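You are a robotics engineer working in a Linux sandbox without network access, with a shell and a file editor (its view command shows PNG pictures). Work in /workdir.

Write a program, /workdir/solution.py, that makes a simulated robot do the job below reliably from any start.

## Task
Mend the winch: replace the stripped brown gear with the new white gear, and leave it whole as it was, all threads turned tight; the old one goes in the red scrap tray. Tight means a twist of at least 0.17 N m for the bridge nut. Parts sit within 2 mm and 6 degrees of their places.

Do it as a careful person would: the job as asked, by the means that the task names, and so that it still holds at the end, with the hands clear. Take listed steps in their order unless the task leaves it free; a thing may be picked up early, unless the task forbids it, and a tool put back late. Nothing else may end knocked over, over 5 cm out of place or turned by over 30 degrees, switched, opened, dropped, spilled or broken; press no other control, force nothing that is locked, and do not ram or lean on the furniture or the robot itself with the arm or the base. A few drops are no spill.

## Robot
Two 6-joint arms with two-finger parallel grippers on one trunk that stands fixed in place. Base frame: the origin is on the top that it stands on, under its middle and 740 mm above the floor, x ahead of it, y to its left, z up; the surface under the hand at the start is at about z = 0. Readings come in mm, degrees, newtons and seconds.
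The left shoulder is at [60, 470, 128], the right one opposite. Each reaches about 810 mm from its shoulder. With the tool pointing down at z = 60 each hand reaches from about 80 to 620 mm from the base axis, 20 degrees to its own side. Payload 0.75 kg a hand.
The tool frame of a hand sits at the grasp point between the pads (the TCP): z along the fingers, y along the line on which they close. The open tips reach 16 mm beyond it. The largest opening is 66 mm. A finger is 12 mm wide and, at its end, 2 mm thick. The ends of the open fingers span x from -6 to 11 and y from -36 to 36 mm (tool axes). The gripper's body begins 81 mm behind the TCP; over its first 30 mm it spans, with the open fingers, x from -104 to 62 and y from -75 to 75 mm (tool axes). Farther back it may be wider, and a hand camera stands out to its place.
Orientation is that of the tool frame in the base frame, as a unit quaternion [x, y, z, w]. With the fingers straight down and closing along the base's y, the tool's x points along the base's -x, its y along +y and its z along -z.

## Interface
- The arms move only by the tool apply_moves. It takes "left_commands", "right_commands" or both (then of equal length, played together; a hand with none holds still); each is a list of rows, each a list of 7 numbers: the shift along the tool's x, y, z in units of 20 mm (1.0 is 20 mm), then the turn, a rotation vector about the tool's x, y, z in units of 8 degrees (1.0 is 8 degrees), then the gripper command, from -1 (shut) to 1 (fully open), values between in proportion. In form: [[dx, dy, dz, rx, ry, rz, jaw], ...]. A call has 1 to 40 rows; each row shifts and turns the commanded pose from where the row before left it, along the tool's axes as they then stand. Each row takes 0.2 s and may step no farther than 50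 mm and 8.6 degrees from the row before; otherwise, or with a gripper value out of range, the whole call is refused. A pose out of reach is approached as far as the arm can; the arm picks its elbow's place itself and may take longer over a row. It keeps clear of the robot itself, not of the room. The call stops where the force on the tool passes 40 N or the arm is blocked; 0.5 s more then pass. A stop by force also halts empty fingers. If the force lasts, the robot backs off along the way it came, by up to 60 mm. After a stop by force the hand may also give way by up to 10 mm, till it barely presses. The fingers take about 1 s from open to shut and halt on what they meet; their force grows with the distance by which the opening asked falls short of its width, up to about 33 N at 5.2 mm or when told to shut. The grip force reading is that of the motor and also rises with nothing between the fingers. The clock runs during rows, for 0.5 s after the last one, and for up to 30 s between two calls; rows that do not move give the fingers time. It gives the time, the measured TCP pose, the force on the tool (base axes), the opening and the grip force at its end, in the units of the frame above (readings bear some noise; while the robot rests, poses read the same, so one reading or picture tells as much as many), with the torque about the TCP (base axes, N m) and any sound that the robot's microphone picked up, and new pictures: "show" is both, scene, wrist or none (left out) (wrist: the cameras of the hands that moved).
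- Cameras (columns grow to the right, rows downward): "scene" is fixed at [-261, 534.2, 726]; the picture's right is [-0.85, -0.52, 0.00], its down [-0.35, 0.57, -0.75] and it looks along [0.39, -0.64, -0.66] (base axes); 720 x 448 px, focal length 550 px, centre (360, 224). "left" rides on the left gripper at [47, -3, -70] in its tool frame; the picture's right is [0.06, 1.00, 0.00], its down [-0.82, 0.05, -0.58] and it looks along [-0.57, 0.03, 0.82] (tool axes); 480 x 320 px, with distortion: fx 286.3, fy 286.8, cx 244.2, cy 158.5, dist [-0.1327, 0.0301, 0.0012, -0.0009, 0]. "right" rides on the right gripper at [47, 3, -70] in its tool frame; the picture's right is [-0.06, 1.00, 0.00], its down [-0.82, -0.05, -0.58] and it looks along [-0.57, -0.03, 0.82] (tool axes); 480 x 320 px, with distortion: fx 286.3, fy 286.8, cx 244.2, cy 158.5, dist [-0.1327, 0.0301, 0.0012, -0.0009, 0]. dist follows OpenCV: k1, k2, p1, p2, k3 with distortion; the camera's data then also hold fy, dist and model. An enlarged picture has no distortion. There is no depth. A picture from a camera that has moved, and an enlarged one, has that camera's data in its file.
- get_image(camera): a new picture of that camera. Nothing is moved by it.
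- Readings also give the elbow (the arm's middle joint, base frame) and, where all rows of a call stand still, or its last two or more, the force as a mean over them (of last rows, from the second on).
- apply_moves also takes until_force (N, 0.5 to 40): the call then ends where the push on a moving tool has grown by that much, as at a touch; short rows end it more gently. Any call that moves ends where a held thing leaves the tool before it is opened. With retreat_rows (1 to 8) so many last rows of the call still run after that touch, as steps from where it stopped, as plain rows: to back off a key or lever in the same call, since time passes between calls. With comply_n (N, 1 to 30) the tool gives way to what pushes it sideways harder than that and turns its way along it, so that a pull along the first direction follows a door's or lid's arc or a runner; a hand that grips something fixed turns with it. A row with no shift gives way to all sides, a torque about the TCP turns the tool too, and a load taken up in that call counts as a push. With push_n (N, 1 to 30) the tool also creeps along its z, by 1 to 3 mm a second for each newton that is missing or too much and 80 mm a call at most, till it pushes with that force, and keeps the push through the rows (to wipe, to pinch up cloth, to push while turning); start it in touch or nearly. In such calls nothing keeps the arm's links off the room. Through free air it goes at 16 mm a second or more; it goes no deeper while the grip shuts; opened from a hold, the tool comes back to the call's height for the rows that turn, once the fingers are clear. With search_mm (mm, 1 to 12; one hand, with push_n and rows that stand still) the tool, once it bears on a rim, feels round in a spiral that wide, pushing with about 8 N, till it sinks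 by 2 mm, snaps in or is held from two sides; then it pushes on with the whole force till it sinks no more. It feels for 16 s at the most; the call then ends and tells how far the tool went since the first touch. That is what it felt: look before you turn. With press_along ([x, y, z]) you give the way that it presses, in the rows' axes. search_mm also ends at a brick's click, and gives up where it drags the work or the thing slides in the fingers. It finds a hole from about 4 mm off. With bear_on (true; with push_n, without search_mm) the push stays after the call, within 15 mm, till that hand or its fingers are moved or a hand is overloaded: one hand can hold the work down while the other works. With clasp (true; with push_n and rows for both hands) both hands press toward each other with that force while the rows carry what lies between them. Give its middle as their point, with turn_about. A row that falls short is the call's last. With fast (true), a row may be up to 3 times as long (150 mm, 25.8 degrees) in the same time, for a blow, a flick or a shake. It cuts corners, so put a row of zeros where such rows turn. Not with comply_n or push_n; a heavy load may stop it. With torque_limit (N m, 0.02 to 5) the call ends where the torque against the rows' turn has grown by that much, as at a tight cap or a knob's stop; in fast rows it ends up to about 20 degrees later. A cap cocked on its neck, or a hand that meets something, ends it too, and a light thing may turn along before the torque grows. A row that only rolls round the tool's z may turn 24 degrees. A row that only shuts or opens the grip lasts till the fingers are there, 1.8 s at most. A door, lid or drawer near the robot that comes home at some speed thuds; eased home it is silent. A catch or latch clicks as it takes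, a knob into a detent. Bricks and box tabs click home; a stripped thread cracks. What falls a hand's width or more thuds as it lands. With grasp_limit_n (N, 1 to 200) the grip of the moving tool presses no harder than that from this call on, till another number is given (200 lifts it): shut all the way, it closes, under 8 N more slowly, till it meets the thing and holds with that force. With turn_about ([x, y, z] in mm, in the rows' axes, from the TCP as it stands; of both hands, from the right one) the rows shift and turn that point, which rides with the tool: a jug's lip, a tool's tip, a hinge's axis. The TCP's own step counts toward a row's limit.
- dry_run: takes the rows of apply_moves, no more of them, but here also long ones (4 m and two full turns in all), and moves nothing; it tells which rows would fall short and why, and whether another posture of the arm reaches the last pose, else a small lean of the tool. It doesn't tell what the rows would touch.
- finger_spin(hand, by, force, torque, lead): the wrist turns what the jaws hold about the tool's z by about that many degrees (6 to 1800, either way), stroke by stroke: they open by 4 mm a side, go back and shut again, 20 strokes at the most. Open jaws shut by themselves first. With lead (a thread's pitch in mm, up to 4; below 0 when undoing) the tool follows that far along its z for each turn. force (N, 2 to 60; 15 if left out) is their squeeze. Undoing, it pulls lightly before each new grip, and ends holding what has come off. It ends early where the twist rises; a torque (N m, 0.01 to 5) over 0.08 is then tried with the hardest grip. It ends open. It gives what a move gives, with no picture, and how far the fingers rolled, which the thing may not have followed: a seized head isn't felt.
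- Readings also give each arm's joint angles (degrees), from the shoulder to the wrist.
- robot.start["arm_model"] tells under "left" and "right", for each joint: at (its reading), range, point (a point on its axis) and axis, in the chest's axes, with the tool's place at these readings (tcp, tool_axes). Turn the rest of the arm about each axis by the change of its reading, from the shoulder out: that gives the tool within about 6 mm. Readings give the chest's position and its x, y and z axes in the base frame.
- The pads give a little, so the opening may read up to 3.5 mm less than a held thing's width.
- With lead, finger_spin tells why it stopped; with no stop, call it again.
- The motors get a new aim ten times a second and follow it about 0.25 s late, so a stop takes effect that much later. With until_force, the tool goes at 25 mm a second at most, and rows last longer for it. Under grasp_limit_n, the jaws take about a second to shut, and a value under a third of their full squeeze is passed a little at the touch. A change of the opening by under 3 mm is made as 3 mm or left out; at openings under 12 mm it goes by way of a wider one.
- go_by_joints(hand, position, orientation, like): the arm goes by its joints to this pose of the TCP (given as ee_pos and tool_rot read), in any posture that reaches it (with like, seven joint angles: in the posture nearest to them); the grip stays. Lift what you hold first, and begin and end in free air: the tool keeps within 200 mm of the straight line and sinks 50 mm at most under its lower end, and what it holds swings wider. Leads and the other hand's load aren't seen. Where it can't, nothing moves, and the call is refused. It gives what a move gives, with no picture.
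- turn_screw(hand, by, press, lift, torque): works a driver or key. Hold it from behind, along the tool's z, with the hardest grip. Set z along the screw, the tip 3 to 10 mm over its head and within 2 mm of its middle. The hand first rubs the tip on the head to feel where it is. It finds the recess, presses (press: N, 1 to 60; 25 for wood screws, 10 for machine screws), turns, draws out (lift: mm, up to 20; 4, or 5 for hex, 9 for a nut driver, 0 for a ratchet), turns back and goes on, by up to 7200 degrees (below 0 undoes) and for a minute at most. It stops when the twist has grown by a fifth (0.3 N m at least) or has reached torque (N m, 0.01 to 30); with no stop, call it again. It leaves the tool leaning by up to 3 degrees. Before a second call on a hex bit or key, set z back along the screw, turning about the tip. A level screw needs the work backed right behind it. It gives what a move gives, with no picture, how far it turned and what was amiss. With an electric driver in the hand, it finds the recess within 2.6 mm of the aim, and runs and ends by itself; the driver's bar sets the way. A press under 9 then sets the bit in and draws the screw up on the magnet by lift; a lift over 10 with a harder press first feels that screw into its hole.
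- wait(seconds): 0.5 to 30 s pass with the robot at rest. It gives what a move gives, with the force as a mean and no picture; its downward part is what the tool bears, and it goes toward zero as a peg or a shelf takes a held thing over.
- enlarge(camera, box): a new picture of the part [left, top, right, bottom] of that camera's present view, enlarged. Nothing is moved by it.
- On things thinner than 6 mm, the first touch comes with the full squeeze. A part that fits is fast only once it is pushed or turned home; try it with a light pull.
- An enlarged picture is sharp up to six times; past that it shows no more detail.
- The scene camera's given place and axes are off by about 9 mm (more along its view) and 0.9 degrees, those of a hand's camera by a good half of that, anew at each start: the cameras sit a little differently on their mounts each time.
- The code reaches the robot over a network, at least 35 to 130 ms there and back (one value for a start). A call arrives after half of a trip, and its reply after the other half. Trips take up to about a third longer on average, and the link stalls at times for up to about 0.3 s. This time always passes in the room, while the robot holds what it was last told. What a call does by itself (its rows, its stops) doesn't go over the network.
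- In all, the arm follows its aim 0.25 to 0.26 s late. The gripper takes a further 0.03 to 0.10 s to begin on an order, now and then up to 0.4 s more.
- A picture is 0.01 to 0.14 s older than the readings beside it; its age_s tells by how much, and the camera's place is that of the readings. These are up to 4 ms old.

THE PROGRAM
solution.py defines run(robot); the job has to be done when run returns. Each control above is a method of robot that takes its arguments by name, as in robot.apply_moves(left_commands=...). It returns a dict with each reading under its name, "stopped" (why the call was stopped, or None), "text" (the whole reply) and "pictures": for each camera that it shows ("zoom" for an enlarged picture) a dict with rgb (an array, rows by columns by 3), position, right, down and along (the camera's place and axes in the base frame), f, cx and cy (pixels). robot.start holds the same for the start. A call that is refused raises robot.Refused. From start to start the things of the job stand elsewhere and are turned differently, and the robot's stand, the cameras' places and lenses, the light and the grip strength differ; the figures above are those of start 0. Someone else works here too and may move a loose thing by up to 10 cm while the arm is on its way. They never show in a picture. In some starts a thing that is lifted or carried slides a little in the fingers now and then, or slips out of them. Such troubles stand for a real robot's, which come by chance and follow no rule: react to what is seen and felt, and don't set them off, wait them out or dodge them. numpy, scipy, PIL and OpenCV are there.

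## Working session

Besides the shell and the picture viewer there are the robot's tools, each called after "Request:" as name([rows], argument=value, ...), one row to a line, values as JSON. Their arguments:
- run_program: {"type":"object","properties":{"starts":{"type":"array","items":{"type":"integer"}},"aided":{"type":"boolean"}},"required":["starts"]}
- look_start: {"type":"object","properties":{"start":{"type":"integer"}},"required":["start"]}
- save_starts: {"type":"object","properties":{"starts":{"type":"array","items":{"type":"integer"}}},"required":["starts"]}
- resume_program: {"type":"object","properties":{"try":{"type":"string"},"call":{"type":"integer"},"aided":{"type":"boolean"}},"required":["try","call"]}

Start 0 reads:
time_s: 0.0
left_ee_pos: [287.8, 18.2, 249.3]
left_tool_rot: [0.003, 1.0, 0.01, -0.005]
left_force: [-0.5, 1.4, -0.1]
left_moment: [-0.06, 0.0, -0.01]
left_gripper_width: 65.9
left_grip_force: 0.0
left_joint angles: [63.2, 40.8, 0.0, 22.9, 0.0, 117.6, 62.8]
left_elbow: [169.0, 254.8, 316.1]
right_ee_pos: [331.8, -253.9, 251.9]
right_tool_rot: [-0.002, 1.0, -0.006, -0.008]
right_force: [-0.7, -0.3, 0.2]
right_moment: [-0.01, -0.01, -0.01]
right_gripper_width: 65.9
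right_grip_force: 0.0
right_joint angles: [38.5, -1.4, 0.0, 87.2, 0.0, 95.4, 38.2]
right_elbow: [101.0, -438.1, 428.9]
chest position: [0.1, 0.1, 127.9]
chest axes: [[1.0, 0.0, 0.0], [0.0, 1.0, 0.0], [0.0, 0.0, 1.0]]
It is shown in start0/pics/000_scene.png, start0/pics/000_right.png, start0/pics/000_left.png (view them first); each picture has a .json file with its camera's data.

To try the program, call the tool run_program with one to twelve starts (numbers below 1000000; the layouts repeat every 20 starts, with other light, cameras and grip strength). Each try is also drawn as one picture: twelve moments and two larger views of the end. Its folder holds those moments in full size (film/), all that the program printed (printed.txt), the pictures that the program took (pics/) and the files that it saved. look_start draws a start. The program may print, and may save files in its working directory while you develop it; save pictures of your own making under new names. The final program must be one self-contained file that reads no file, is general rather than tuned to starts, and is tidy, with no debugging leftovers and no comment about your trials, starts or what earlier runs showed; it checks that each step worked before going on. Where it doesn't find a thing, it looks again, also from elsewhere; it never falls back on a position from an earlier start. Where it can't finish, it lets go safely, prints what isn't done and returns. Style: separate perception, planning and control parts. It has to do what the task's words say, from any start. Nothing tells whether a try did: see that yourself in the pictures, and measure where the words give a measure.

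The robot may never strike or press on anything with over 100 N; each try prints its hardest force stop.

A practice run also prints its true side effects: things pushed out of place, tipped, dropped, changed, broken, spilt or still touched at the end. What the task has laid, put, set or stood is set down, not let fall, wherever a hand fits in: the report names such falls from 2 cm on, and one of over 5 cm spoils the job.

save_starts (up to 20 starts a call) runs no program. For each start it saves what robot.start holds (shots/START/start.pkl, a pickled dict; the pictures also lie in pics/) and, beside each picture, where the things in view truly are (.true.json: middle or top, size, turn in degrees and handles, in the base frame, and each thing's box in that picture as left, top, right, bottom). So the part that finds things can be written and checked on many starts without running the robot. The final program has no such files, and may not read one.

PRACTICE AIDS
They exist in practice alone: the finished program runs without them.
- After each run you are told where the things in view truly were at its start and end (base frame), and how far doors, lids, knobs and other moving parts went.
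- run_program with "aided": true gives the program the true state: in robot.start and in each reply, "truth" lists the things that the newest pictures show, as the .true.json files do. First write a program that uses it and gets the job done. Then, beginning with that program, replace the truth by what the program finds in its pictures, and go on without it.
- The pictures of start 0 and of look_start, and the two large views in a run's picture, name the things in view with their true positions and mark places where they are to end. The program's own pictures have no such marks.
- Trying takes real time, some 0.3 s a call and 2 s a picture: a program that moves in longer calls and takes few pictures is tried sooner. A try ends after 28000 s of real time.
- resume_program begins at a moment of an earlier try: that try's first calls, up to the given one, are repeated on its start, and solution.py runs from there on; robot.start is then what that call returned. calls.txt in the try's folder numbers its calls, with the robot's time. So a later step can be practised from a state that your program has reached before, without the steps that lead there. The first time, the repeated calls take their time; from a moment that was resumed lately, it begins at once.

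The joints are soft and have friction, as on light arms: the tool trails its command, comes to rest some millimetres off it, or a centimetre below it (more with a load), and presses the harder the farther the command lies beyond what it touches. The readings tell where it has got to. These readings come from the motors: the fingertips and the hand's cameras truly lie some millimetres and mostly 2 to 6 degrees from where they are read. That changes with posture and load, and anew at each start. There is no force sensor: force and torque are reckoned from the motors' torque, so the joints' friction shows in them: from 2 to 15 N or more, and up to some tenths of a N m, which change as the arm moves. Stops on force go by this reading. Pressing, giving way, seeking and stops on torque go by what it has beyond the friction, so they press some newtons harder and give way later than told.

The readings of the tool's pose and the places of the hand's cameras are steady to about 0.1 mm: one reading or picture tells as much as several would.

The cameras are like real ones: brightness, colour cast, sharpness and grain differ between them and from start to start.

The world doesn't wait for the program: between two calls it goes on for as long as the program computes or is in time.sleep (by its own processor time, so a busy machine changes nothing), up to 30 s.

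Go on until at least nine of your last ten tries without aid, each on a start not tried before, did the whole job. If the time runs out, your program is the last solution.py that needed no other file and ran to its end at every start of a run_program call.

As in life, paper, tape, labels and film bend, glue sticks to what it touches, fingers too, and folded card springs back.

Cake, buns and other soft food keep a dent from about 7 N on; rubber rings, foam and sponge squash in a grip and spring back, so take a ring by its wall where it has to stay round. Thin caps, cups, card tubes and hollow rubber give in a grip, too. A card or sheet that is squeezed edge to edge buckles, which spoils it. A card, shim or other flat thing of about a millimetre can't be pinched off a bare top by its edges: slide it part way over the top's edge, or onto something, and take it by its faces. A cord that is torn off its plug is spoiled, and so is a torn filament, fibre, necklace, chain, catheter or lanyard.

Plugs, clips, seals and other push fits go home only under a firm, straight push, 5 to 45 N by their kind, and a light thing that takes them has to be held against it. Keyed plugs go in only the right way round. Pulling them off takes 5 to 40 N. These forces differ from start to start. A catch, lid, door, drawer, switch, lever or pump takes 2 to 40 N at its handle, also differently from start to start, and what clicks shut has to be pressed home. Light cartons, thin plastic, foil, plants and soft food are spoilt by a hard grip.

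```bash
cd /workdir; ls -laR . | head -50; cat start0/pics/*.json; nproc; free -g; python3 -c "import cv2, scipy, numpy; print(cv2.__version__, scipy.__version__, numpy.__version__)"; pip list 2>/dev/null
```

```text
.:
total 16
drwxr-xr-x  4 agent agent 4096 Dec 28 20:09 .
drwxr-xr-x 22 root  root  4096 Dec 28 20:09 ..
drwxr-xr-x  2 agent agent 4096 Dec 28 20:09 pics
drwxr-xr-x  3 agent agent 4096 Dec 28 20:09 start0

./pics:
total 8
drwxr-xr-x 2 agent agent 4096 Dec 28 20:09 .
drwxr-xr-x 4 agent agent 4096 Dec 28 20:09 ..

./start0:
total 12
drwxr-xr-x 3 agent agent 4096 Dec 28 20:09 .
drwxr-xr-x 4 agent agent 4096 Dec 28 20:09 ..
drwxr-xr-x 2 agent agent 4096 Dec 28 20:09 pics

./start0/pics:
total 904
drwxr-xr-x 2 agent agent   4096 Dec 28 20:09 .
drwxr-xr-x 3 agent agent   4096 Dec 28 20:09 ..
-rw-r--r-- 1 agent agent    272 Jan  1  1970 000_left.json
-rw-r--r-- 1 agent agent 219962 Jan  1  1970 000_left.png
-rw-r--r-- 1 agent agent    277 Jan  1  1970 000_right.json
-rw-r--r-- 1 agent agent 184174 Jan  1  1970 000_right.png
-rw-r--r-- 1 agent agent    195 Jan  1  1970 000_scene.json
-rw-r--r-- 1 agent agent 497083 Jan  1  1970 000_scene.png
{"position": [241.9, 14.9, 319.6], "right": [-0.0522, 0.9984, 0.0203], "down": [0.8238, 0.0315, 0.566], "along": [0.5645, 0.0464, -0.8241], "f": 286.3, "cx": 244.2, "cy": 158.5, "fy": 286.8, "dist": [-0.1327, 0.0301, 0.0012, -0.0009, 0], "model": "radial", "age_s": 0.071}{"position": [286.7, -250.7, 323.0], "right": [0.0565, 0.9983, -0.0134], "down": [0.8264, -0.0391, 0.5617], "along": [0.5603, -0.0429, -0.8272], "f": 286.3, "cx": 244.2, "cy": 158.5, "fy": 286.8, "dist": [-0.1327, 0.0301, 0.0012, -0.0009, 0], "model": "radial", "age_s": 0.077}{"position": [-261.0, 534.2, 726.0], "right": [-0.8535, -0.521, 0.0], "down": [-0.3461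, 0.5671, -0.7474], "along": [0.3894, -0.638, -0.6644], "f": 550.0, "cx": 360.0, "cy": 224.0, "age_s": 0.088}2
               total        used        free      shared  buff/cache   available
Mem:               3           0           3           0           0           3
Swap:              0           0           0
4.12.0 1.16.1 2.3.5
```

View /workdir/start0/pics/000_scene.png

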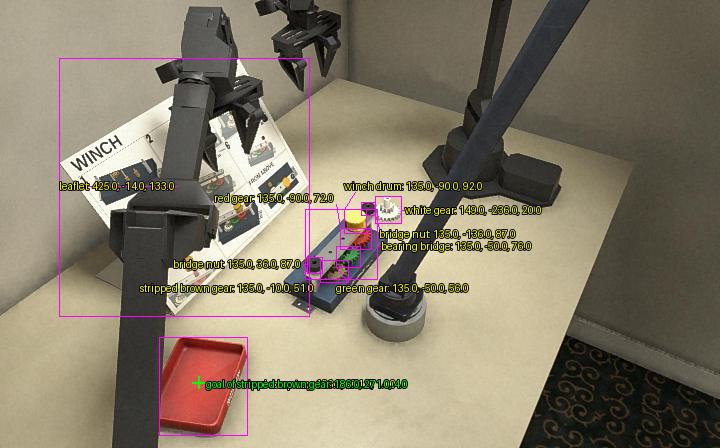

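View /workdir/start0/pics/000_right.png

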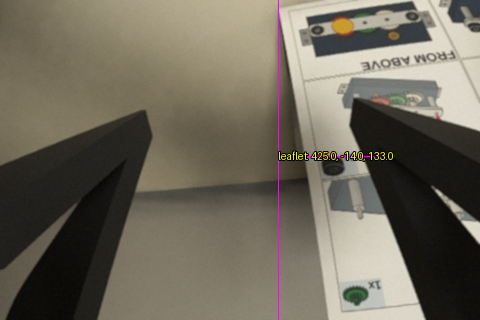

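View /workdir/start0/pics/000_left.png

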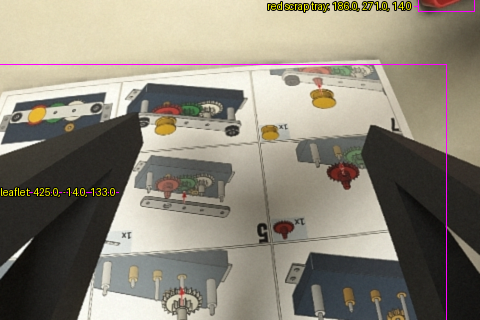

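Request:
save_starts(starts=[0,1,2,3,4,5,6,7,8,9,10,11,12,13,14,15,16,17,18,19])

```text
shots/0: start.pkl, pics/000_scene.true.json, pics/000_right.true.json, pics/000_left.true.json
shots/1: start.pkl, pics/000_scene.true.json, pics/000_right.true.json, pics/000_left.true.json
shots/2: start.pkl, pics/000_scene.true.json, pics/000_right.true.json, pics/000_left.true.json
shots/3: start.pkl, pics/000_scene.true.json, pics/000_right.true.json, pics/000_left.true.json
shots/4: start.pkl, pics/000_scene.true.json, pics/000_right.true.json, pics/000_left.true.json
shots/5: start.pkl, pics/000_scene.true.json, pics/000_right.true.json, pics/000_left.true.json
shots/6: start.pkl, pics/000_scene.true.json, pics/000_right.true.json, pics/000_left.true.json
shots/7: start.pkl, pics/000_scene.true.json, pics/000_right.true.json, pics/000_left.true.json
shots/8: start.pkl, pics/000_scene.true.json, pics/000_right.true.json, pics/000_left.true.json
shots/9: start.pkl, pics/000_scene.true.json, pics/000_right.true.json, pics/000_left.true.json
shots/10: start.pkl, pics/000_scene.true.json, pics/000_right.true.json, pics/000_left.true.json
shots/11: start.pkl, pics/000_scene.true.json, pics/000_right.true.json, pics/000_left.true.json
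shots/12: start.pkl, pics/000_scene.true.json, pics/000_right.true.json, pics/000_left.true.json
shots/13: start.pkl, pics/000_scene.true.json, pics/000_right.true.json, pics/000_left.true.json
shots/14: start.pkl, pics/000_scene.true.json, pics/000_right.true.json, pics/000_left.true.json
shots/15: start.pkl, pics/000_scene.true.json, pics/000_right.true.json, pics/000_left.true.json
shots/16: start.pkl, pics/000_scene.true.json, pics/000_right.true.json, pics/000_left.true.json
shots/17: start.pkl, pics/000_scene.true.json, pics/000_right.true.json, pics/000_left.true.json
shots/18: start.pkl, pics/000_scene.true.json, pics/000_right.true.json, pics/000_left.true.json
shots/19: start.pkl, pics/000_scene.true.json, pics/000_right.true.json, pics/000_left.true.json
```

Request:
look_start(start=1)

```text
time_s: 0.0
left_ee_pos: [300.2, 470.9, 324.0]
left_tool_rot: [0.0, 1.0, -0.001, -0.008]
left_force: [-0.3, 1.1, -0.8]
left_moment: [0.0, -0.02, -0.03]
left_gripper_width: 66.0
left_grip_force: 0.0
left_joint angles: [-0.3, -19.1, 0.0, 91.1, 0.1, 109.0, -0.3]
left_elbow: [18.2, 470.1, 431.0]
right_ee_pos: [282.9, -308.9, 358.8]
right_tool_rot: [-0.001, 1.0, -0.005, -0.007]
right_force: [-0.2, 0.2, -0.4]
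right_moment: [-0.02, -0.05, -0.02]
right_gripper_width: 66.0
right_grip_force: 0.1
right_joint angles: [35.8, -10.1, 0.0, 75.5, 0.1, 115.6, 35.7]
right_elbow: [65.0, -467.0, 433.9]
chest position: [-0.2, 0.1, 128.0]
chest axes: [[1.0, -0.0002, 0.0], [0.0002, 1.0, 0.0], [0.0, 0.0, 1.0]]
pictures: runs/002_start1/pics/000_scene.png, runs/002_start1/pics/000_right.png, runs/002_start1/pics/000_left.png
```

```bash
cd /workdir; ls -R shots/0 runs; cat shots/0/pics/000_scene.true.json; echo; python3 -c "
import pickle
d=pickle.load(open('shots/0/start.pkl','rb'))
for k,v in d.items():
    if k=='pictures':
        for c,p in v.items():
            print(c,{a:(b if a!='rgb' else b.shape) for a,b in p.items()})
    else: print(k,':',v)
"
```

```text
runs:
002_start1

runs/002_start1:
pics

runs/002_start1/pics:
000_left.json
000_left.png
000_right.json
000_right.png
000_scene.json
000_scene.png

shots/0:
pics
start.pkl

shots/0/pics:
000_left.json
000_left.png
000_left.true.json
000_right.json
000_right.png
000_right.true.json
000_scene.json
000_scene.png
000_scene.true.json
{"time_s": 0.0, "things": [{"name": "white gear", "centre": [149.0, -236.0, 20.0], "size": [59.0, 59.0, 40.0], "yaw": 168.0, "tilt": 0, "foot_top_z": [0.0, 40.0], "box": [375, 196, 401, 223]}, {"name": "green gear", "centre": [135.0, -50.0, 56.0], "size": [59.0, 59.0, 30.0], "yaw": -90.0, "tilt": 0, "foot_top_z": [41.0, 71.0], "box": [336, 246, 360, 267]}, {"name": "red gear", "centre": [135.0, -90.0, 72.0], "size": [59.0, 59.0, 42.0], "yaw": -90.0, "tilt": 0, "foot_top_z": [51.0, 93.0], "box": [340, 228, 371, 249]}, {"name": "bearing bridge", "centre": [135.0, -50.0, 76.0], "size": [200.0, 30.0, 8.0], "yaw": -90.0, "tilt": 0, "foot_top_z": [72.0, 80.0], "box": [305, 209, 377, 279]}, {"name": "winch drum",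 "centre": [135.0, -90.0, 92.0], "size": [38.0, 38.0, 22.0], "yaw": -90.0, "tilt": 0, "foot_top_z": [81.0, 103.0], "box": [344, 209, 366, 233]}, {"name": "bridge nut", "centre": [135.0, 36.0, 87.0], "size": [25.0, 25.0, 15.0], "yaw": -90.0, "tilt": 0, "foot_top_z": [80.0, 95.0], "box": [307, 257, 322, 273]}, {"name": "bridge nut", "centre": [135.0, -136.0, 87.0], "size": [25.0, 25.0, 15.0], "yaw": -90.0, "tilt": 0, "foot_top_z": [80.0, 95.0], "box": [361, 202, 375, 215]}, {"name": "stripped brown gear", "centre": [135.0, -10.0, 51.0], "size": [59.0, 59.0, 40.0], "yaw": -90.0, "tilt": 0, "foot_top_z": [31.0, 71.0], "box": [320, 260, 348, 282]}, {"name": "scrap tray", "top": [186.0, 271.0, 4.0], "size": [134.0, 104.0], "yaw": -67.0}, {"name": "leaflet", "centre": [425.0, -14.0, 133.0], "size": [420.0, 193.0, 265.0], "yaw": -87.0, "tilt": 0, "foot_top_z": [0.0, 265.0], "box": [59, 58, 309, 316]}, {"name": "red scrap tray", "centre": [186.0, 271.0, 14.0], "size": [140.0, 110.0, 28.0], "yaw": -67.0, "tilt": 0, "foot_top_z": [0.0, 28.0], "box": [159, 337, 247, 435]}]}
stopped : None
text : time_s: 0.0
left_ee_pos: [287.8, 18.2, 249.3]
left_tool_rot: [0.003, 1.0, 0.01, -0.005]
left_force: [-0.5, 1.4, -0.1]
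left_moment: [-0.06, 0.0, -0.01]
left_gripper_width: 65.9
left_grip_force: 0.0
left_joint angles: [63.2, 40.8, 0.0, 22.9, 0.0, 117.6, 62.8]
left_elbow: [169.0, 254.8, 316.1]
right_ee_pos: [331.8, -253.9, 251.9]
right_tool_rot: [-0.002, 1.0, -0.006, -0.008]
right_force: [-0.7, -0.3, 0.2]
right_moment: [-0.01, -0.01, -0.01]
right_gripper_width: 65.9
right_grip_force: 0.0
right_joint angles: [38.5, -1.4, 0.0, 87.2, 0.0, 95.4, 38.2]
right_elbow: [101.0, -438.1, 428.9]
chest position: [0.1, 0.1, 127.9]
chest axes: [[1.0, 0.0, 0.0], [0.0, 1.0, 0.0], [0.0, 0.0, 1.0]]
time_s : 0.0
left_ee_pos : [287.8, 18.2, 249.3]
left_tool_rot : [0.003, 1.0, 0.01, -0.005]
left_force : [-0.5, 1.4, -0.1]
left_moment : [-0.06, 0.0, -0.01]
left_gripper_width : 65.9
left_grip_force : 0.0
left_joint angles : [63.2, 40.8, 0.0, 22.9, 0.0, 117.6, 62.8]
left_elbow : [169.0, 254.8, 316.1]
right_ee_pos : [331.8, -253.9, 251.9]
right_tool_rot : [-0.002, 1.0, -0.006, -0.008]
right_force : [-0.7, -0.3, 0.2]
right_moment : [-0.01, -0.01, -0.01]
right_gripper_width : 65.9
right_grip_force : 0.0
right_joint angles : [38.5, -1.4, 0.0, 87.2, 0.0, 95.4, 38.2]
right_elbow : [101.0, -438.1, 428.9]
chest position : [0.1, 0.1, 127.9]
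chest axes : [[1.0, 0.0, 0.0], [0.0, 1.0, 0.0], [0.0, 0.0, 1.0]]
scene {'position': array([-261. ,  534.2,  726. ]), 'right': array([-0.8535, -0.521 ,  0.    ]), 'down': array([-0.3461,  0.5671, -0.7474]), 'along': array([ 0.3894, -0.638 , -0.6644]), 'f': 550.0, 'cx': 360.0, 'cy': 224.0, 'age_s': 0.088, 'rgb': (448, 720, 3)}
right {'position': array([ 286.7, -250.7,  323. ]), 'right': array([ 0.0565,  0.9983, -0.0134]), 'down': array([ 0.8264, -0.0391,  0.5617]), 'along': array([ 0.5603, -0.0429, -0.8272]), 'f': 286.3, 'cx': 244.2, 'cy': 158.5, 'fy': 286.8, 'dist': array([-0.1327,  0.0301,  0.0012, -0.0009,  0.    ]), 'model': 'radial', 'age_s': 0.077, 'rgb': (320, 480, 3)}
left {'position': array([241.9,  14.9, 319.6]), 'right': array([-0.0522,  0.9984,  0.0203]), 'down': array([0.8238, 0.0315, 0.566 ]), 'along': array([ 0.5645,  0.0464, -0.8241]), 'f': 286.3, 'cx': 244.2, 'cy': 158.5, 'fy': 286.8, 'dist': array([-0.1327,  0.0301,  0.0012, -0.0009,  0.    ]), 'model': 'radial', 'age_s': 0.071, 'rgb': (320, 480, 3)}
arm_model : {'left': {'at': [63.22, 40.82, 0.01, 22.87, 0.05, 117.58, 62.8], 'range': [[-175.0, 175.0], [-104.0, 70.0], [0.0, 0.0], [2.0, 178.0], [-175.0, 175.0], [-105.0, 126.0], [-175.0, 175.0]], 'point': [[60.0, 470.0, -48.0], [60.0, 470.0, 0.0], [60.0, 470.0, 0.0], [168.7, 254.7, 188.1], [249.5, 94.7, 276.8], [289.9, 14.6, 321.1], [288.7, 16.7, 216.4]], 'axis': [[0.0, 0.0, -1.0], [0.8927, 0.4506, 0.0], [0.0, 0.0, 0.0], [0.8927, 0.4506, 0.0], [-0.4039, 0.8002, -0.4432], [0.8929, 0.4503, -0.0007], [0.0107, -0.0195, 0.9998]], 'slides': [False, False, False, False, False, False, False], 'tcp': [287.8, 18.5, 121.4], 'tool_axes': [[-0.9999, 0.0068, 0.01], [0.007, 0.9998, 0.0195], [-0.0099, 0.0195, -0.9998]]}, 'right': {'at': [38.49, -1.41, 0.0, 87.18, 0.0, 95.4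, 38.24], 'range': [[-175.0, 175.0], [-104.0, 70.0], [0.0, 0.0], [2.0, 178.0], [-175.0, 175.0], [-105.0, 126.0], [-175.0, 175.0]], 'point': [[60.0, -470.0, -48.0], [60.0, -470.0, 0.0], [60.0, -470.0, 0.0], [100.8, -437.5, 301.4], [257.0, -313.4, 316.1], [335.0, -251.3, 323.5], [333.3, -252.7, 218.8]], 'axis': [[0.0, 0.0, 1.0], [-0.6224, 0.7827, 0.0], [0.0, 0.0, 0.0], [-0.6224, 0.7827, 0.0], [0.7806, 0.6207, 0.0737], [-0.6224, 0.7827, 0.0], [-0.0161, -0.0128, -0.9998]], 'slides': [False, False, False, False, False, False, False], 'tcp': [331.9, -253.9, 123.8], 'tool_axes': [[-0.9999, -0.0035, 0.0154], [-0.0037, 0.9999, -0.0127], [-0.0153, -0.0128, -0.9998]]}}
```

View /workdir/runs/002_start1/pics/000_scene.png

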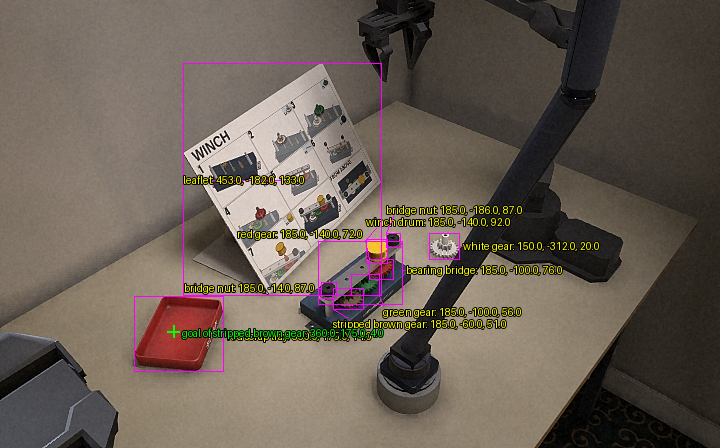

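```bash
cd /workdir; python3 -c "
import pickle, json
import numpy as np, cv2
ims=[]
for s in range(20):
    d=pickle.load(open(f'shots/{s}/start.pkl','rb'))
    t=json.load(open(f'shots/{s}/pics/000_scene.true.json'))
    print(s,'L',d['left_ee_pos'],'R',d['right_ee_pos'],'cam',d['pictures']['scene']['position'],d['pictures']['scene']['f'], 'sh', d['arm_model']['left']['point'][1], d['chest position'])
    for x in t['things']:
        if x['name'] in('white gear','bearing bridge','red scrap tray','leaflet','stripped brown gear','winch drum') or x['name'] not in ('green gear','red gear','bridge nut','scrap tray'):
            print('    ',x['name'],x.get('centre'),x['size'],x['yaw'],x.get('foot_top_z'))
    ims.append(d['pictures']['scene']['rgb'])
for k in range(5):
    m=np.vstack([np.hstack(ims[4*k:4*k+2]),np.hstack(ims[4*k+2:4*k+4])])
    cv2.imwrite(f'pics/m{k}.png',m[:,:,::-1])
"
```

```text
0 L [287.8, 18.2, 249.3] R [331.8, -253.9, 251.9] cam [-261.   534.2  726. ] 550.0 sh [60.0, 470.0, 0.0] [0.1, 0.1, 127.9]
     white gear [149.0, -236.0, 20.0] [59.0, 59.0, 40.0] 168.0 [0.0, 40.0]
     bearing bridge [135.0, -50.0, 76.0] [200.0, 30.0, 8.0] -90.0 [72.0, 80.0]
     winch drum [135.0, -90.0, 92.0] [38.0, 38.0, 22.0] -90.0 [81.0, 103.0]
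     stripped brown gear [135.0, -10.0, 51.0] [59.0, 59.0, 40.0] -90.0 [31.0, 71.0]
     leaflet [425.0, -14.0, 133.0] [420.0, 193.0, 265.0] -87.0 [0.0, 265.0]
     red scrap tray [186.0, 271.0, 14.0] [140.0, 110.0, 28.0] -67.0 [0.0, 28.0]
1 L [300.2, 470.9, 324.0] R [282.9, -308.9, 358.8] cam [-348.2  515.2  830.5] 615.4 sh [60.0, 470.0, 0.0] [-0.2, 0.1, 128.0]
     white gear [150.0, -312.0, 20.0] [59.0, 59.0, 40.0] -54.0 [0.0, 40.0]
     bearing bridge [185.0, -100.0, 76.0] [200.0, 30.0, 8.0] -90.0 [72.0, 80.0]
     winch drum [185.0, -140.0, 92.0] [38.0, 38.0, 22.0] -90.0 [81.0, 103.0]
     stripped brown gear [185.0, -60.0, 51.0] [59.0, 59.0, 40.0] -90.0 [31.0, 71.0]
     leaflet [453.0, -182.0, 133.0] [420.0, 193.0, 265.0] -80.0 [0.0, 265.0]
     red scrap tray [360.0, 175.0, 14.0] [140.0, 110.0, 28.0] -55.0 [0.0, 28.0]
2 L [319.0, 152.3, 251.0] R [329.7, -123.6, 250.5] cam [-219.5  385.4  841.8] 519.9 sh [60.0, 470.0, 0.0] [0.1, 0.1, 128.0]
     white gear [277.0, -171.0, 20.0] [59.0, 59.0, 40.0] 58.0 [0.0, 40.0]
     bearing bridge [185.0, 0.0, 76.0] [200.0, 30.0, 8.0] -90.0 [72.0, 80.0]
     winch drum [185.0, -40.0, 92.0] [38.0, 38.0, 22.0] -90.0 [81.0, 103.0]
     stripped brown gear [185.0, 40.0, 51.0] [59.0, 59.0, 40.0] -90.0 [31.0, 71.0]
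     leaflet [482.0, -38.0, 133.0] [420.0, 193.0, 265.0] -85.0 [0.0, 265.0]
     red scrap tray [175.0, 242.0, 14.0] [140.0, 110.0, 28.0] -110.0 [0.0, 28.0]
3 L [287.6, 24.5, 249.3] R [327.4, -260.0, 252.8] cam [-254.4  489.   645. ] 567.5 sh [60.0, 470.0, 0.0] [0.0, 0.1, 128.1]
     white gear [265.0, -263.0, 20.0] [59.0, 59.0, 40.0] 177.0 [0.0, 40.0]
     bearing bridge [235.0, -50.0, 76.0] [200.0, 30.0, 8.0] -90.0 [72.0, 80.0]
     winch drum [235.0, -90.0, 92.0] [38.0, 38.0, 22.0] -90.0 [81.0, 103.0]
     stripped brown gear [235.0, -10.0, 51.0] [59.0, 59.0, 40.0] -90.0 [31.0, 71.0]
     leaflet [461.0, -85.0, 133.0] [420.0, 193.0, 265.0] -83.0 [0.0, 265.0]
     red scrap tray [293.0, 222.0, 14.0] [140.0, 110.0, 28.0] -90.0 [0.0, 28.0]
4 L [395.0, 469.5, 244.8] R [346.8, -331.8, 251.5] cam [ -67.   180.5 1031.9] 548.1 sh [60.0, 470.0, 0.0] [-0.0, -0.1, 127.8]
     white gear [348.0, -349.0, 20.0] [59.0, 59.0, 40.0] 82.0 [0.0, 40.0]
     bearing bridge [285.0, -100.0, 76.0] [200.0, 30.0, 8.0] -90.0 [72.0, 80.0]
     winch drum [285.0, -140.0, 92.0] [38.0, 38.0, 22.0] -90.0 [81.0, 103.0]
     stripped brown gear [285.0, -60.0, 51.0] [59.0, 59.0, 40.0] -90.0 [31.0, 71.0]
     leaflet [584.0, -159.0, 133.0] [420.0, 193.0, 265.0] -83.0 [0.0, 265.0]
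     red scrap tray [299.0, 144.0, 14.0] [140.0, 110.0, 28.0] -87.0 [0.0, 28.0]
5 L [338.8, 99.7, 249.6] R [313.1, -161.8, 251.4] cam [  10.8  363.4 1267.5] 615.4 sh [60.0, 470.0, 0.0] [-0.1, -0.0, 127.9]
     white gear [441.0, -161.0, 20.0] [59.0, 59.0, 40.0] -76.0 [0.0, 40.0]
     bearing bridge [335.0, -50.0, 76.0] [200.0, 30.0, 8.0] -90.0 [72.0, 80.0]
     winch drum [335.0, -90.0, 92.0] [38.0, 38.0, 22.0] -90.0 [81.0, 103.0]
     stripped brown gear [335.0, -10.0, 51.0] [59.0, 59.0, 40.0] -90.0 [31.0, 71.0]
     red scrap tray [396.0, 258.0, 14.0] [140.0, 110.0, 28.0] -88.0 [0.0, 28.0]
     leaflet [625.0, -43.0, 133.0] [420.0, 193.0, 265.0] -94.0 [0.0, 265.0]
6 L [396.0, 471.2, 274.0] R [275.0, -427.1, 280.8] cam [-380.8  634.   837.7] 546.5 sh [60.0, 470.0, 0.0] [0.0, 0.0, 127.9]
     white gear [1.0, -214.0, 20.0] [59.0, 59.0, 40.0] 123.0 [0.0, 40.0]
     bearing bridge [135.0, -100.0, 76.0] [200.0, 30.0, 8.0] -90.0 [72.0, 80.0]
     winch drum [135.0, -140.0, 92.0] [38.0, 38.0, 22.0] -90.0 [81.0, 103.0]
     stripped brown gear [135.0, -60.0, 51.0] [59.0, 59.0, 40.0] -90.0 [31.0, 71.0]
     leaflet [401.0, -49.0, 133.0] [420.0, 193.0, 265.0] -91.0 [0.0, 265.0]
7 L [348.5, 59.2, 249.4] R [307.0, -175.9, 284.7] cam [ -31.2 1143.1  393.8] 615.4 sh [60.0, 470.0, 0.0] [0.0, -0.0, 127.8]
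     white gear [395.0, -193.0, 20.0] [59.0, 59.0, 40.0] -81.0 [0.0, 40.0]
     bearing bridge [285.0, -50.0, 76.0] [200.0, 30.0, 8.0] -90.0 [72.0, 80.0]
     winch drum [285.0, -90.0, 92.0] [38.0, 38.0, 22.0] -90.0 [81.0, 103.0]
     stripped brown gear [285.0, -10.0, 51.0] [59.0, 59.0, 40.0] -90.0 [31.0, 71.0]
     leaflet [579.0, 38.0, 133.0] [420.0, 193.0, 265.0] -95.0 [0.0, 265.0]
     red scrap tray [365.0, 261.0, 14.0] [140.0, 110.0, 28.0] -90.0 [0.0, 28.0]
8 L [300.5, 470.8, 323.9] R [279.1, -312.3, 353.6] cam [-100.4  161.9 1070.9] 615.4 sh [60.0, 470.0, 0.0] [-0.2, 0.1, 127.9]
     white gear [351.0, -141.0, 20.0] [59.0, 59.0, 40.0] 80.0 [0.0, 40.0]
     bearing bridge [235.0, -100.0, 76.0] [200.0, 30.0, 8.0] -90.0 [72.0, 80.0]
     winch drum [235.0, -140.0, 92.0] [38.0, 38.0, 22.0] -90.0 [81.0, 103.0]
     stripped brown gear [235.0, -60.0, 51.0] [59.0, 59.0, 40.0] -90.0 [31.0, 71.0]
     leaflet [510.0, -191.0, 133.0] [420.0, 193.0, 265.0] -88.0 [0.0, 265.0]
9 L [333.7, 114.8, 250.2] R [301.4, -185.1, 281.2] cam [-91.2 274.4 931. ] 528.3 sh [60.0, 470.0, 0.0] [0.2, -0.0, 127.9]
     white gear [302.0, 43.0, 20.0] [59.0, 59.0, 40.0] 116.0 [0.0, 40.0]
     bearing bridge [185.0, -50.0, 76.0] [200.0, 30.0, 8.0] -90.0 [72.0, 80.0]
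     winch drum [185.0, -90.0, 92.0] [38.0, 38.0, 22.0] -90.0 [81.0, 103.0]
     stripped brown gear [185.0, -10.0, 51.0] [59.0, 59.0, 40.0] -90.0 [31.0, 71.0]
     leaflet [470.0, -25.0, 133.0] [420.0, 193.0, 265.0] -92.0 [0.0, 265.0]
     red scrap tray [96.0, 150.0, 14.0] [140.0, 110.0, 28.0] 48.0 [0.0, 28.0]
10 L [286.9, 29.1, 249.6] R [350.2, -275.6, 251.5] cam [  81.9  -81.2 1007.5] 451.4 sh [60.0, 470.0, 0.0] [-0.3, 0.1, 127.9]
     white gear [141.0, -173.0, 20.0] [59.0, 59.0, 40.0] 2.0 [0.0, 40.0]
     bearing bridge [285.0, -100.0, 76.0] [200.0, 30.0, 8.0] -90.0 [72.0, 80.0]
     winch drum [285.0, -140.0, 92.0] [38.0, 38.0, 22.0] -90.0 [81.0, 103.0]
     stripped brown gear [285.0, -60.0, 51.0] [59.0, 59.0, 40.0] -90.0 [31.0, 71.0]
     red scrap tray [357.0, 138.0, 14.0] [140.0, 110.0, 28.0] -77.0 [0.0, 28.0]
     leaflet [594.0, -33.0, 133.0] [420.0, 193.0, 265.0] -86.0 [0.0, 265.0]
11 L [395.3, 471.5, 245.1] R [350.8, -367.5, 252.1] cam [-123.6 -108.3 1029.5] 556.0 sh [60.0, 470.0, 0.0] [0.1, -0.1, 128.0]
     white gear [203.0, -284.0, 20.0] [59.0, 59.0, 40.0] -102.0 [0.0, 40.0]
     bearing bridge [235.0, -100.0, 76.0] [200.0, 30.0, 8.0] -90.0 [72.0, 80.0]
     winch drum [235.0, -140.0, 92.0] [38.0, 38.0, 22.0] -90.0 [81.0, 103.0]
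     stripped brown gear [235.0, -60.0, 51.0] [59.0, 59.0, 40.0] -90.0 [31.0, 71.0]
     leaflet [533.0, -46.0, 133.0] [420.0, 193.0, 265.0] -85.0 [0.0, 265.0]
     red scrap tray [196.0, 200.0, 14.0] [140.0, 110.0, 28.0] -117.0 [0.0, 28.0]
12 L [395.5, 472.1, 245.8] R [345.4, -434.5, 252.6] cam [-314.7  604.6  759.9] 615.4 sh [60.0, 470.0, 0.0] [0.1, -0.0, 127.8]
     white gear [265.0, -256.0, 20.0] [59.0, 59.0, 40.0] 117.0 [0.0, 40.0]
     bearing bridge [185.0, -100.0, 76.0] [200.0, 30.0, 8.0] -90.0 [72.0, 80.0]
     winch drum [185.0, -140.0, 92.0] [38.0, 38.0, 22.0] -90.0 [81.0, 103.0]
     stripped brown gear [185.0, -60.0, 51.0] [59.0, 59.0, 40.0] -90.0 [31.0, 71.0]
     leaflet [486.0, -111.0, 133.0] [420.0, 193.0, 265.0] -89.0 [0.0, 265.0]
     red scrap tray [208.0, 156.0, 14.0] [140.0, 110.0, 28.0] -66.0 [0.0, 28.0]
13 L [279.8, 72.7, 278.5] R [311.7, -165.6, 251.5] cam [  8.  126.8 968. ] 555.5 sh [60.0, 470.0, 0.0] [0.1, -0.0, 128.0]
     white gear [452.0, -165.0, 20.0] [59.0, 59.0, 40.0] -132.0 [0.0, 40.0]
     bearing bridge [335.0, -50.0, 76.0] [200.0, 30.0, 8.0] -90.0 [72.0, 80.0]
     winch drum [335.0, -90.0, 92.0] [38.0, 38.0, 22.0] -90.0 [81.0, 103.0]
     stripped brown gear [335.0, -10.0, 51.0] [59.0, 59.0, 40.0] -90.0 [31.0, 71.0]
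     red scrap tray [366.0, 213.0, 14.0] [140.0, 110.0, 28.0] -54.0 [0.0, 28.0]
     leaflet [652.0, -124.0, 133.0] [420.0, 193.0, 265.0] -91.0 [0.0, 265.0]
14 L [344.4, 79.6, 249.6] R [335.7, -248.7, 252.1] cam [-159.7  548.2 1147.4] 615.4 sh [60.0, 470.0, 0.0] [-0.0, 0.0, 128.0]
     white gear [271.0, -280.0, 20.0] [59.0, 59.0, 40.0] -133.0 [0.0, 40.0]
     bearing bridge [285.0, -50.0, 76.0] [200.0, 30.0, 8.0] -90.0 [72.0, 80.0]
     winch drum [285.0, -90.0, 92.0] [38.0, 38.0, 22.0] -90.0 [81.0, 103.0]
     stripped brown gear [285.0, -10.0, 51.0] [59.0, 59.0, 40.0] -90.0 [31.0, 71.0]
     red scrap tray [348.0, 245.0, 14.0] [140.0, 110.0, 28.0] -61.0 [0.0, 28.0]
     leaflet [575.0, -54.0, 133.0] [420.0, 193.0, 265.0] -95.0 [0.0, 265.0]
15 L [395.3, 468.5, 244.4] R [396.3, -350.2, 251.9] cam [-252.5  579.2  855. ] 597.4 sh [60.0, 470.0, 0.0] [0.2, 0.2, 127.8]
     white gear [182.0, -267.0, 20.0] [59.0, 59.0, 40.0] -52.0 [0.0, 40.0]
     bearing bridge [135.0, -50.0, 76.0] [200.0, 30.0, 8.0] -90.0 [72.0, 80.0]
     winch drum [135.0, -90.0, 92.0] [38.0, 38.0, 22.0] -90.0 [81.0, 103.0]
     stripped brown gear [135.0, -10.0, 51.0] [59.0, 59.0, 40.0] -90.0 [31.0, 71.0]
     leaflet [446.0, 28.0, 133.0] [420.0, 193.0, 265.0] -92.0 [0.0, 265.0]
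     red scrap tray [158.0, 204.0, 14.0] [140.0, 110.0, 28.0] -89.0 [0.0, 28.0]
16 L [287.4, 19.4, 249.3] R [322.9, -264.9, 252.2] cam [ -79.7 -119.9  996.8] 545.5 sh [60.0, 470.0, 0.0] [-0.1, 0.1, 128.1]
     white gear [110.0, -223.0, 20.0] [59.0, 59.0, 40.0] 72.0 [0.0, 40.0]
     bearing bridge [135.0, -50.0, 76.0] [200.0, 30.0, 8.0] -90.0 [72.0, 80.0]
     winch drum [135.0, -90.0, 92.0] [38.0, 38.0, 22.0] -90.0 [81.0, 103.0]
     stripped brown gear [135.0, -10.0, 51.0] [59.0, 59.0, 40.0] -90.0 [31.0, 71.0]
     leaflet [436.0, -109.0, 133.0] [420.0, 193.0, 265.0] -94.0 [0.0, 265.0]
     red scrap tray [169.0, 261.0, 14.0] [140.0, 110.0, 28.0] -92.0 [0.0, 28.0]
17 L [346.1, 67.2, 249.1] R [328.3, -258.5, 252.2] cam [-184.7   89.3 1303.5] 615.4 sh [60.0, 470.0, 0.0] [0.1, -0.0, 127.9]
     white gear [266.0, -226.0, 20.0] [59.0, 59.0, 40.0] -58.0 [0.0, 40.0]
     bearing bridge [235.0, -50.0, 76.0] [200.0, 30.0, 8.0] -90.0 [72.0, 80.0]
     winch drum [235.0, -90.0, 92.0] [38.0, 38.0, 22.0] -90.0 [81.0, 103.0]
     stripped brown gear [235.0, -10.0, 51.0] [59.0, 59.0, 40.0] -90.0 [31.0, 71.0]
     leaflet [541.0, -100.0, 133.0] [420.0, 193.0, 265.0] -95.0 [0.0, 265.0]
     red scrap tray [218.0, 261.0, 14.0] [140.0, 110.0, 28.0] -76.0 [0.0, 28.0]
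18 L [278.2, 78.7, 284.8] R [347.6, -231.9, 251.2] cam [  43.9 -255.   993. ] 586.4 sh [60.0, 470.0, 0.0] [0.2, -0.1, 128.1]
     white gear [350.0, -294.0, 20.0] [59.0, 59.0, 40.0] -92.0 [0.0, 40.0]
     bearing bridge [235.0, -50.0, 76.0] [200.0, 30.0, 8.0] -90.0 [72.0, 80.0]
     winch drum [235.0, -90.0, 92.0] [38.0, 38.0, 22.0] -90.0 [81.0, 103.0]
     stripped brown gear [235.0, -10.0, 51.0] [59.0, 59.0, 40.0] -90.0 [31.0, 71.0]
     leaflet [519.0, -33.0, 133.0] [420.0, 193.0, 265.0] -85.0 [0.0, 265.0]
     red scrap tray [246.0, 280.0, 14.0] [140.0, 110.0, 28.0] -111.0 [0.0, 28.0]
19 L [336.6, 107.8, 250.2] R [317.9, -152.4, 250.8] cam [-509.1  936.   532.6] 615.4 sh [60.0, 470.0, 0.0] [-0.0, -0.1, 128.0]
     white gear [371.0, -199.0, 20.0] [59.0, 59.0, 40.0] 101.0 [0.0, 40.0]
     bearing bridge [235.0, 0.0, 76.0] [200.0, 30.0, 8.0] -90.0 [72.0, 80.0]
     winch drum [235.0, -40.0, 92.0] [38.0, 38.0, 22.0] -90.0 [81.0, 103.0]
     stripped brown gear [235.0, 40.0, 51.0] [59.0, 59.0, 40.0] -90.0 [31.0, 71.0]
     leaflet [554.0, 16.0, 133.0] [420.0, 193.0, 265.0] -89.0 [0.0, 265.0]
     red scrap tray [227.0, 298.0, 14.0] [140.0, 110.0, 28.0] -99.0 [0.0, 28.0]
```

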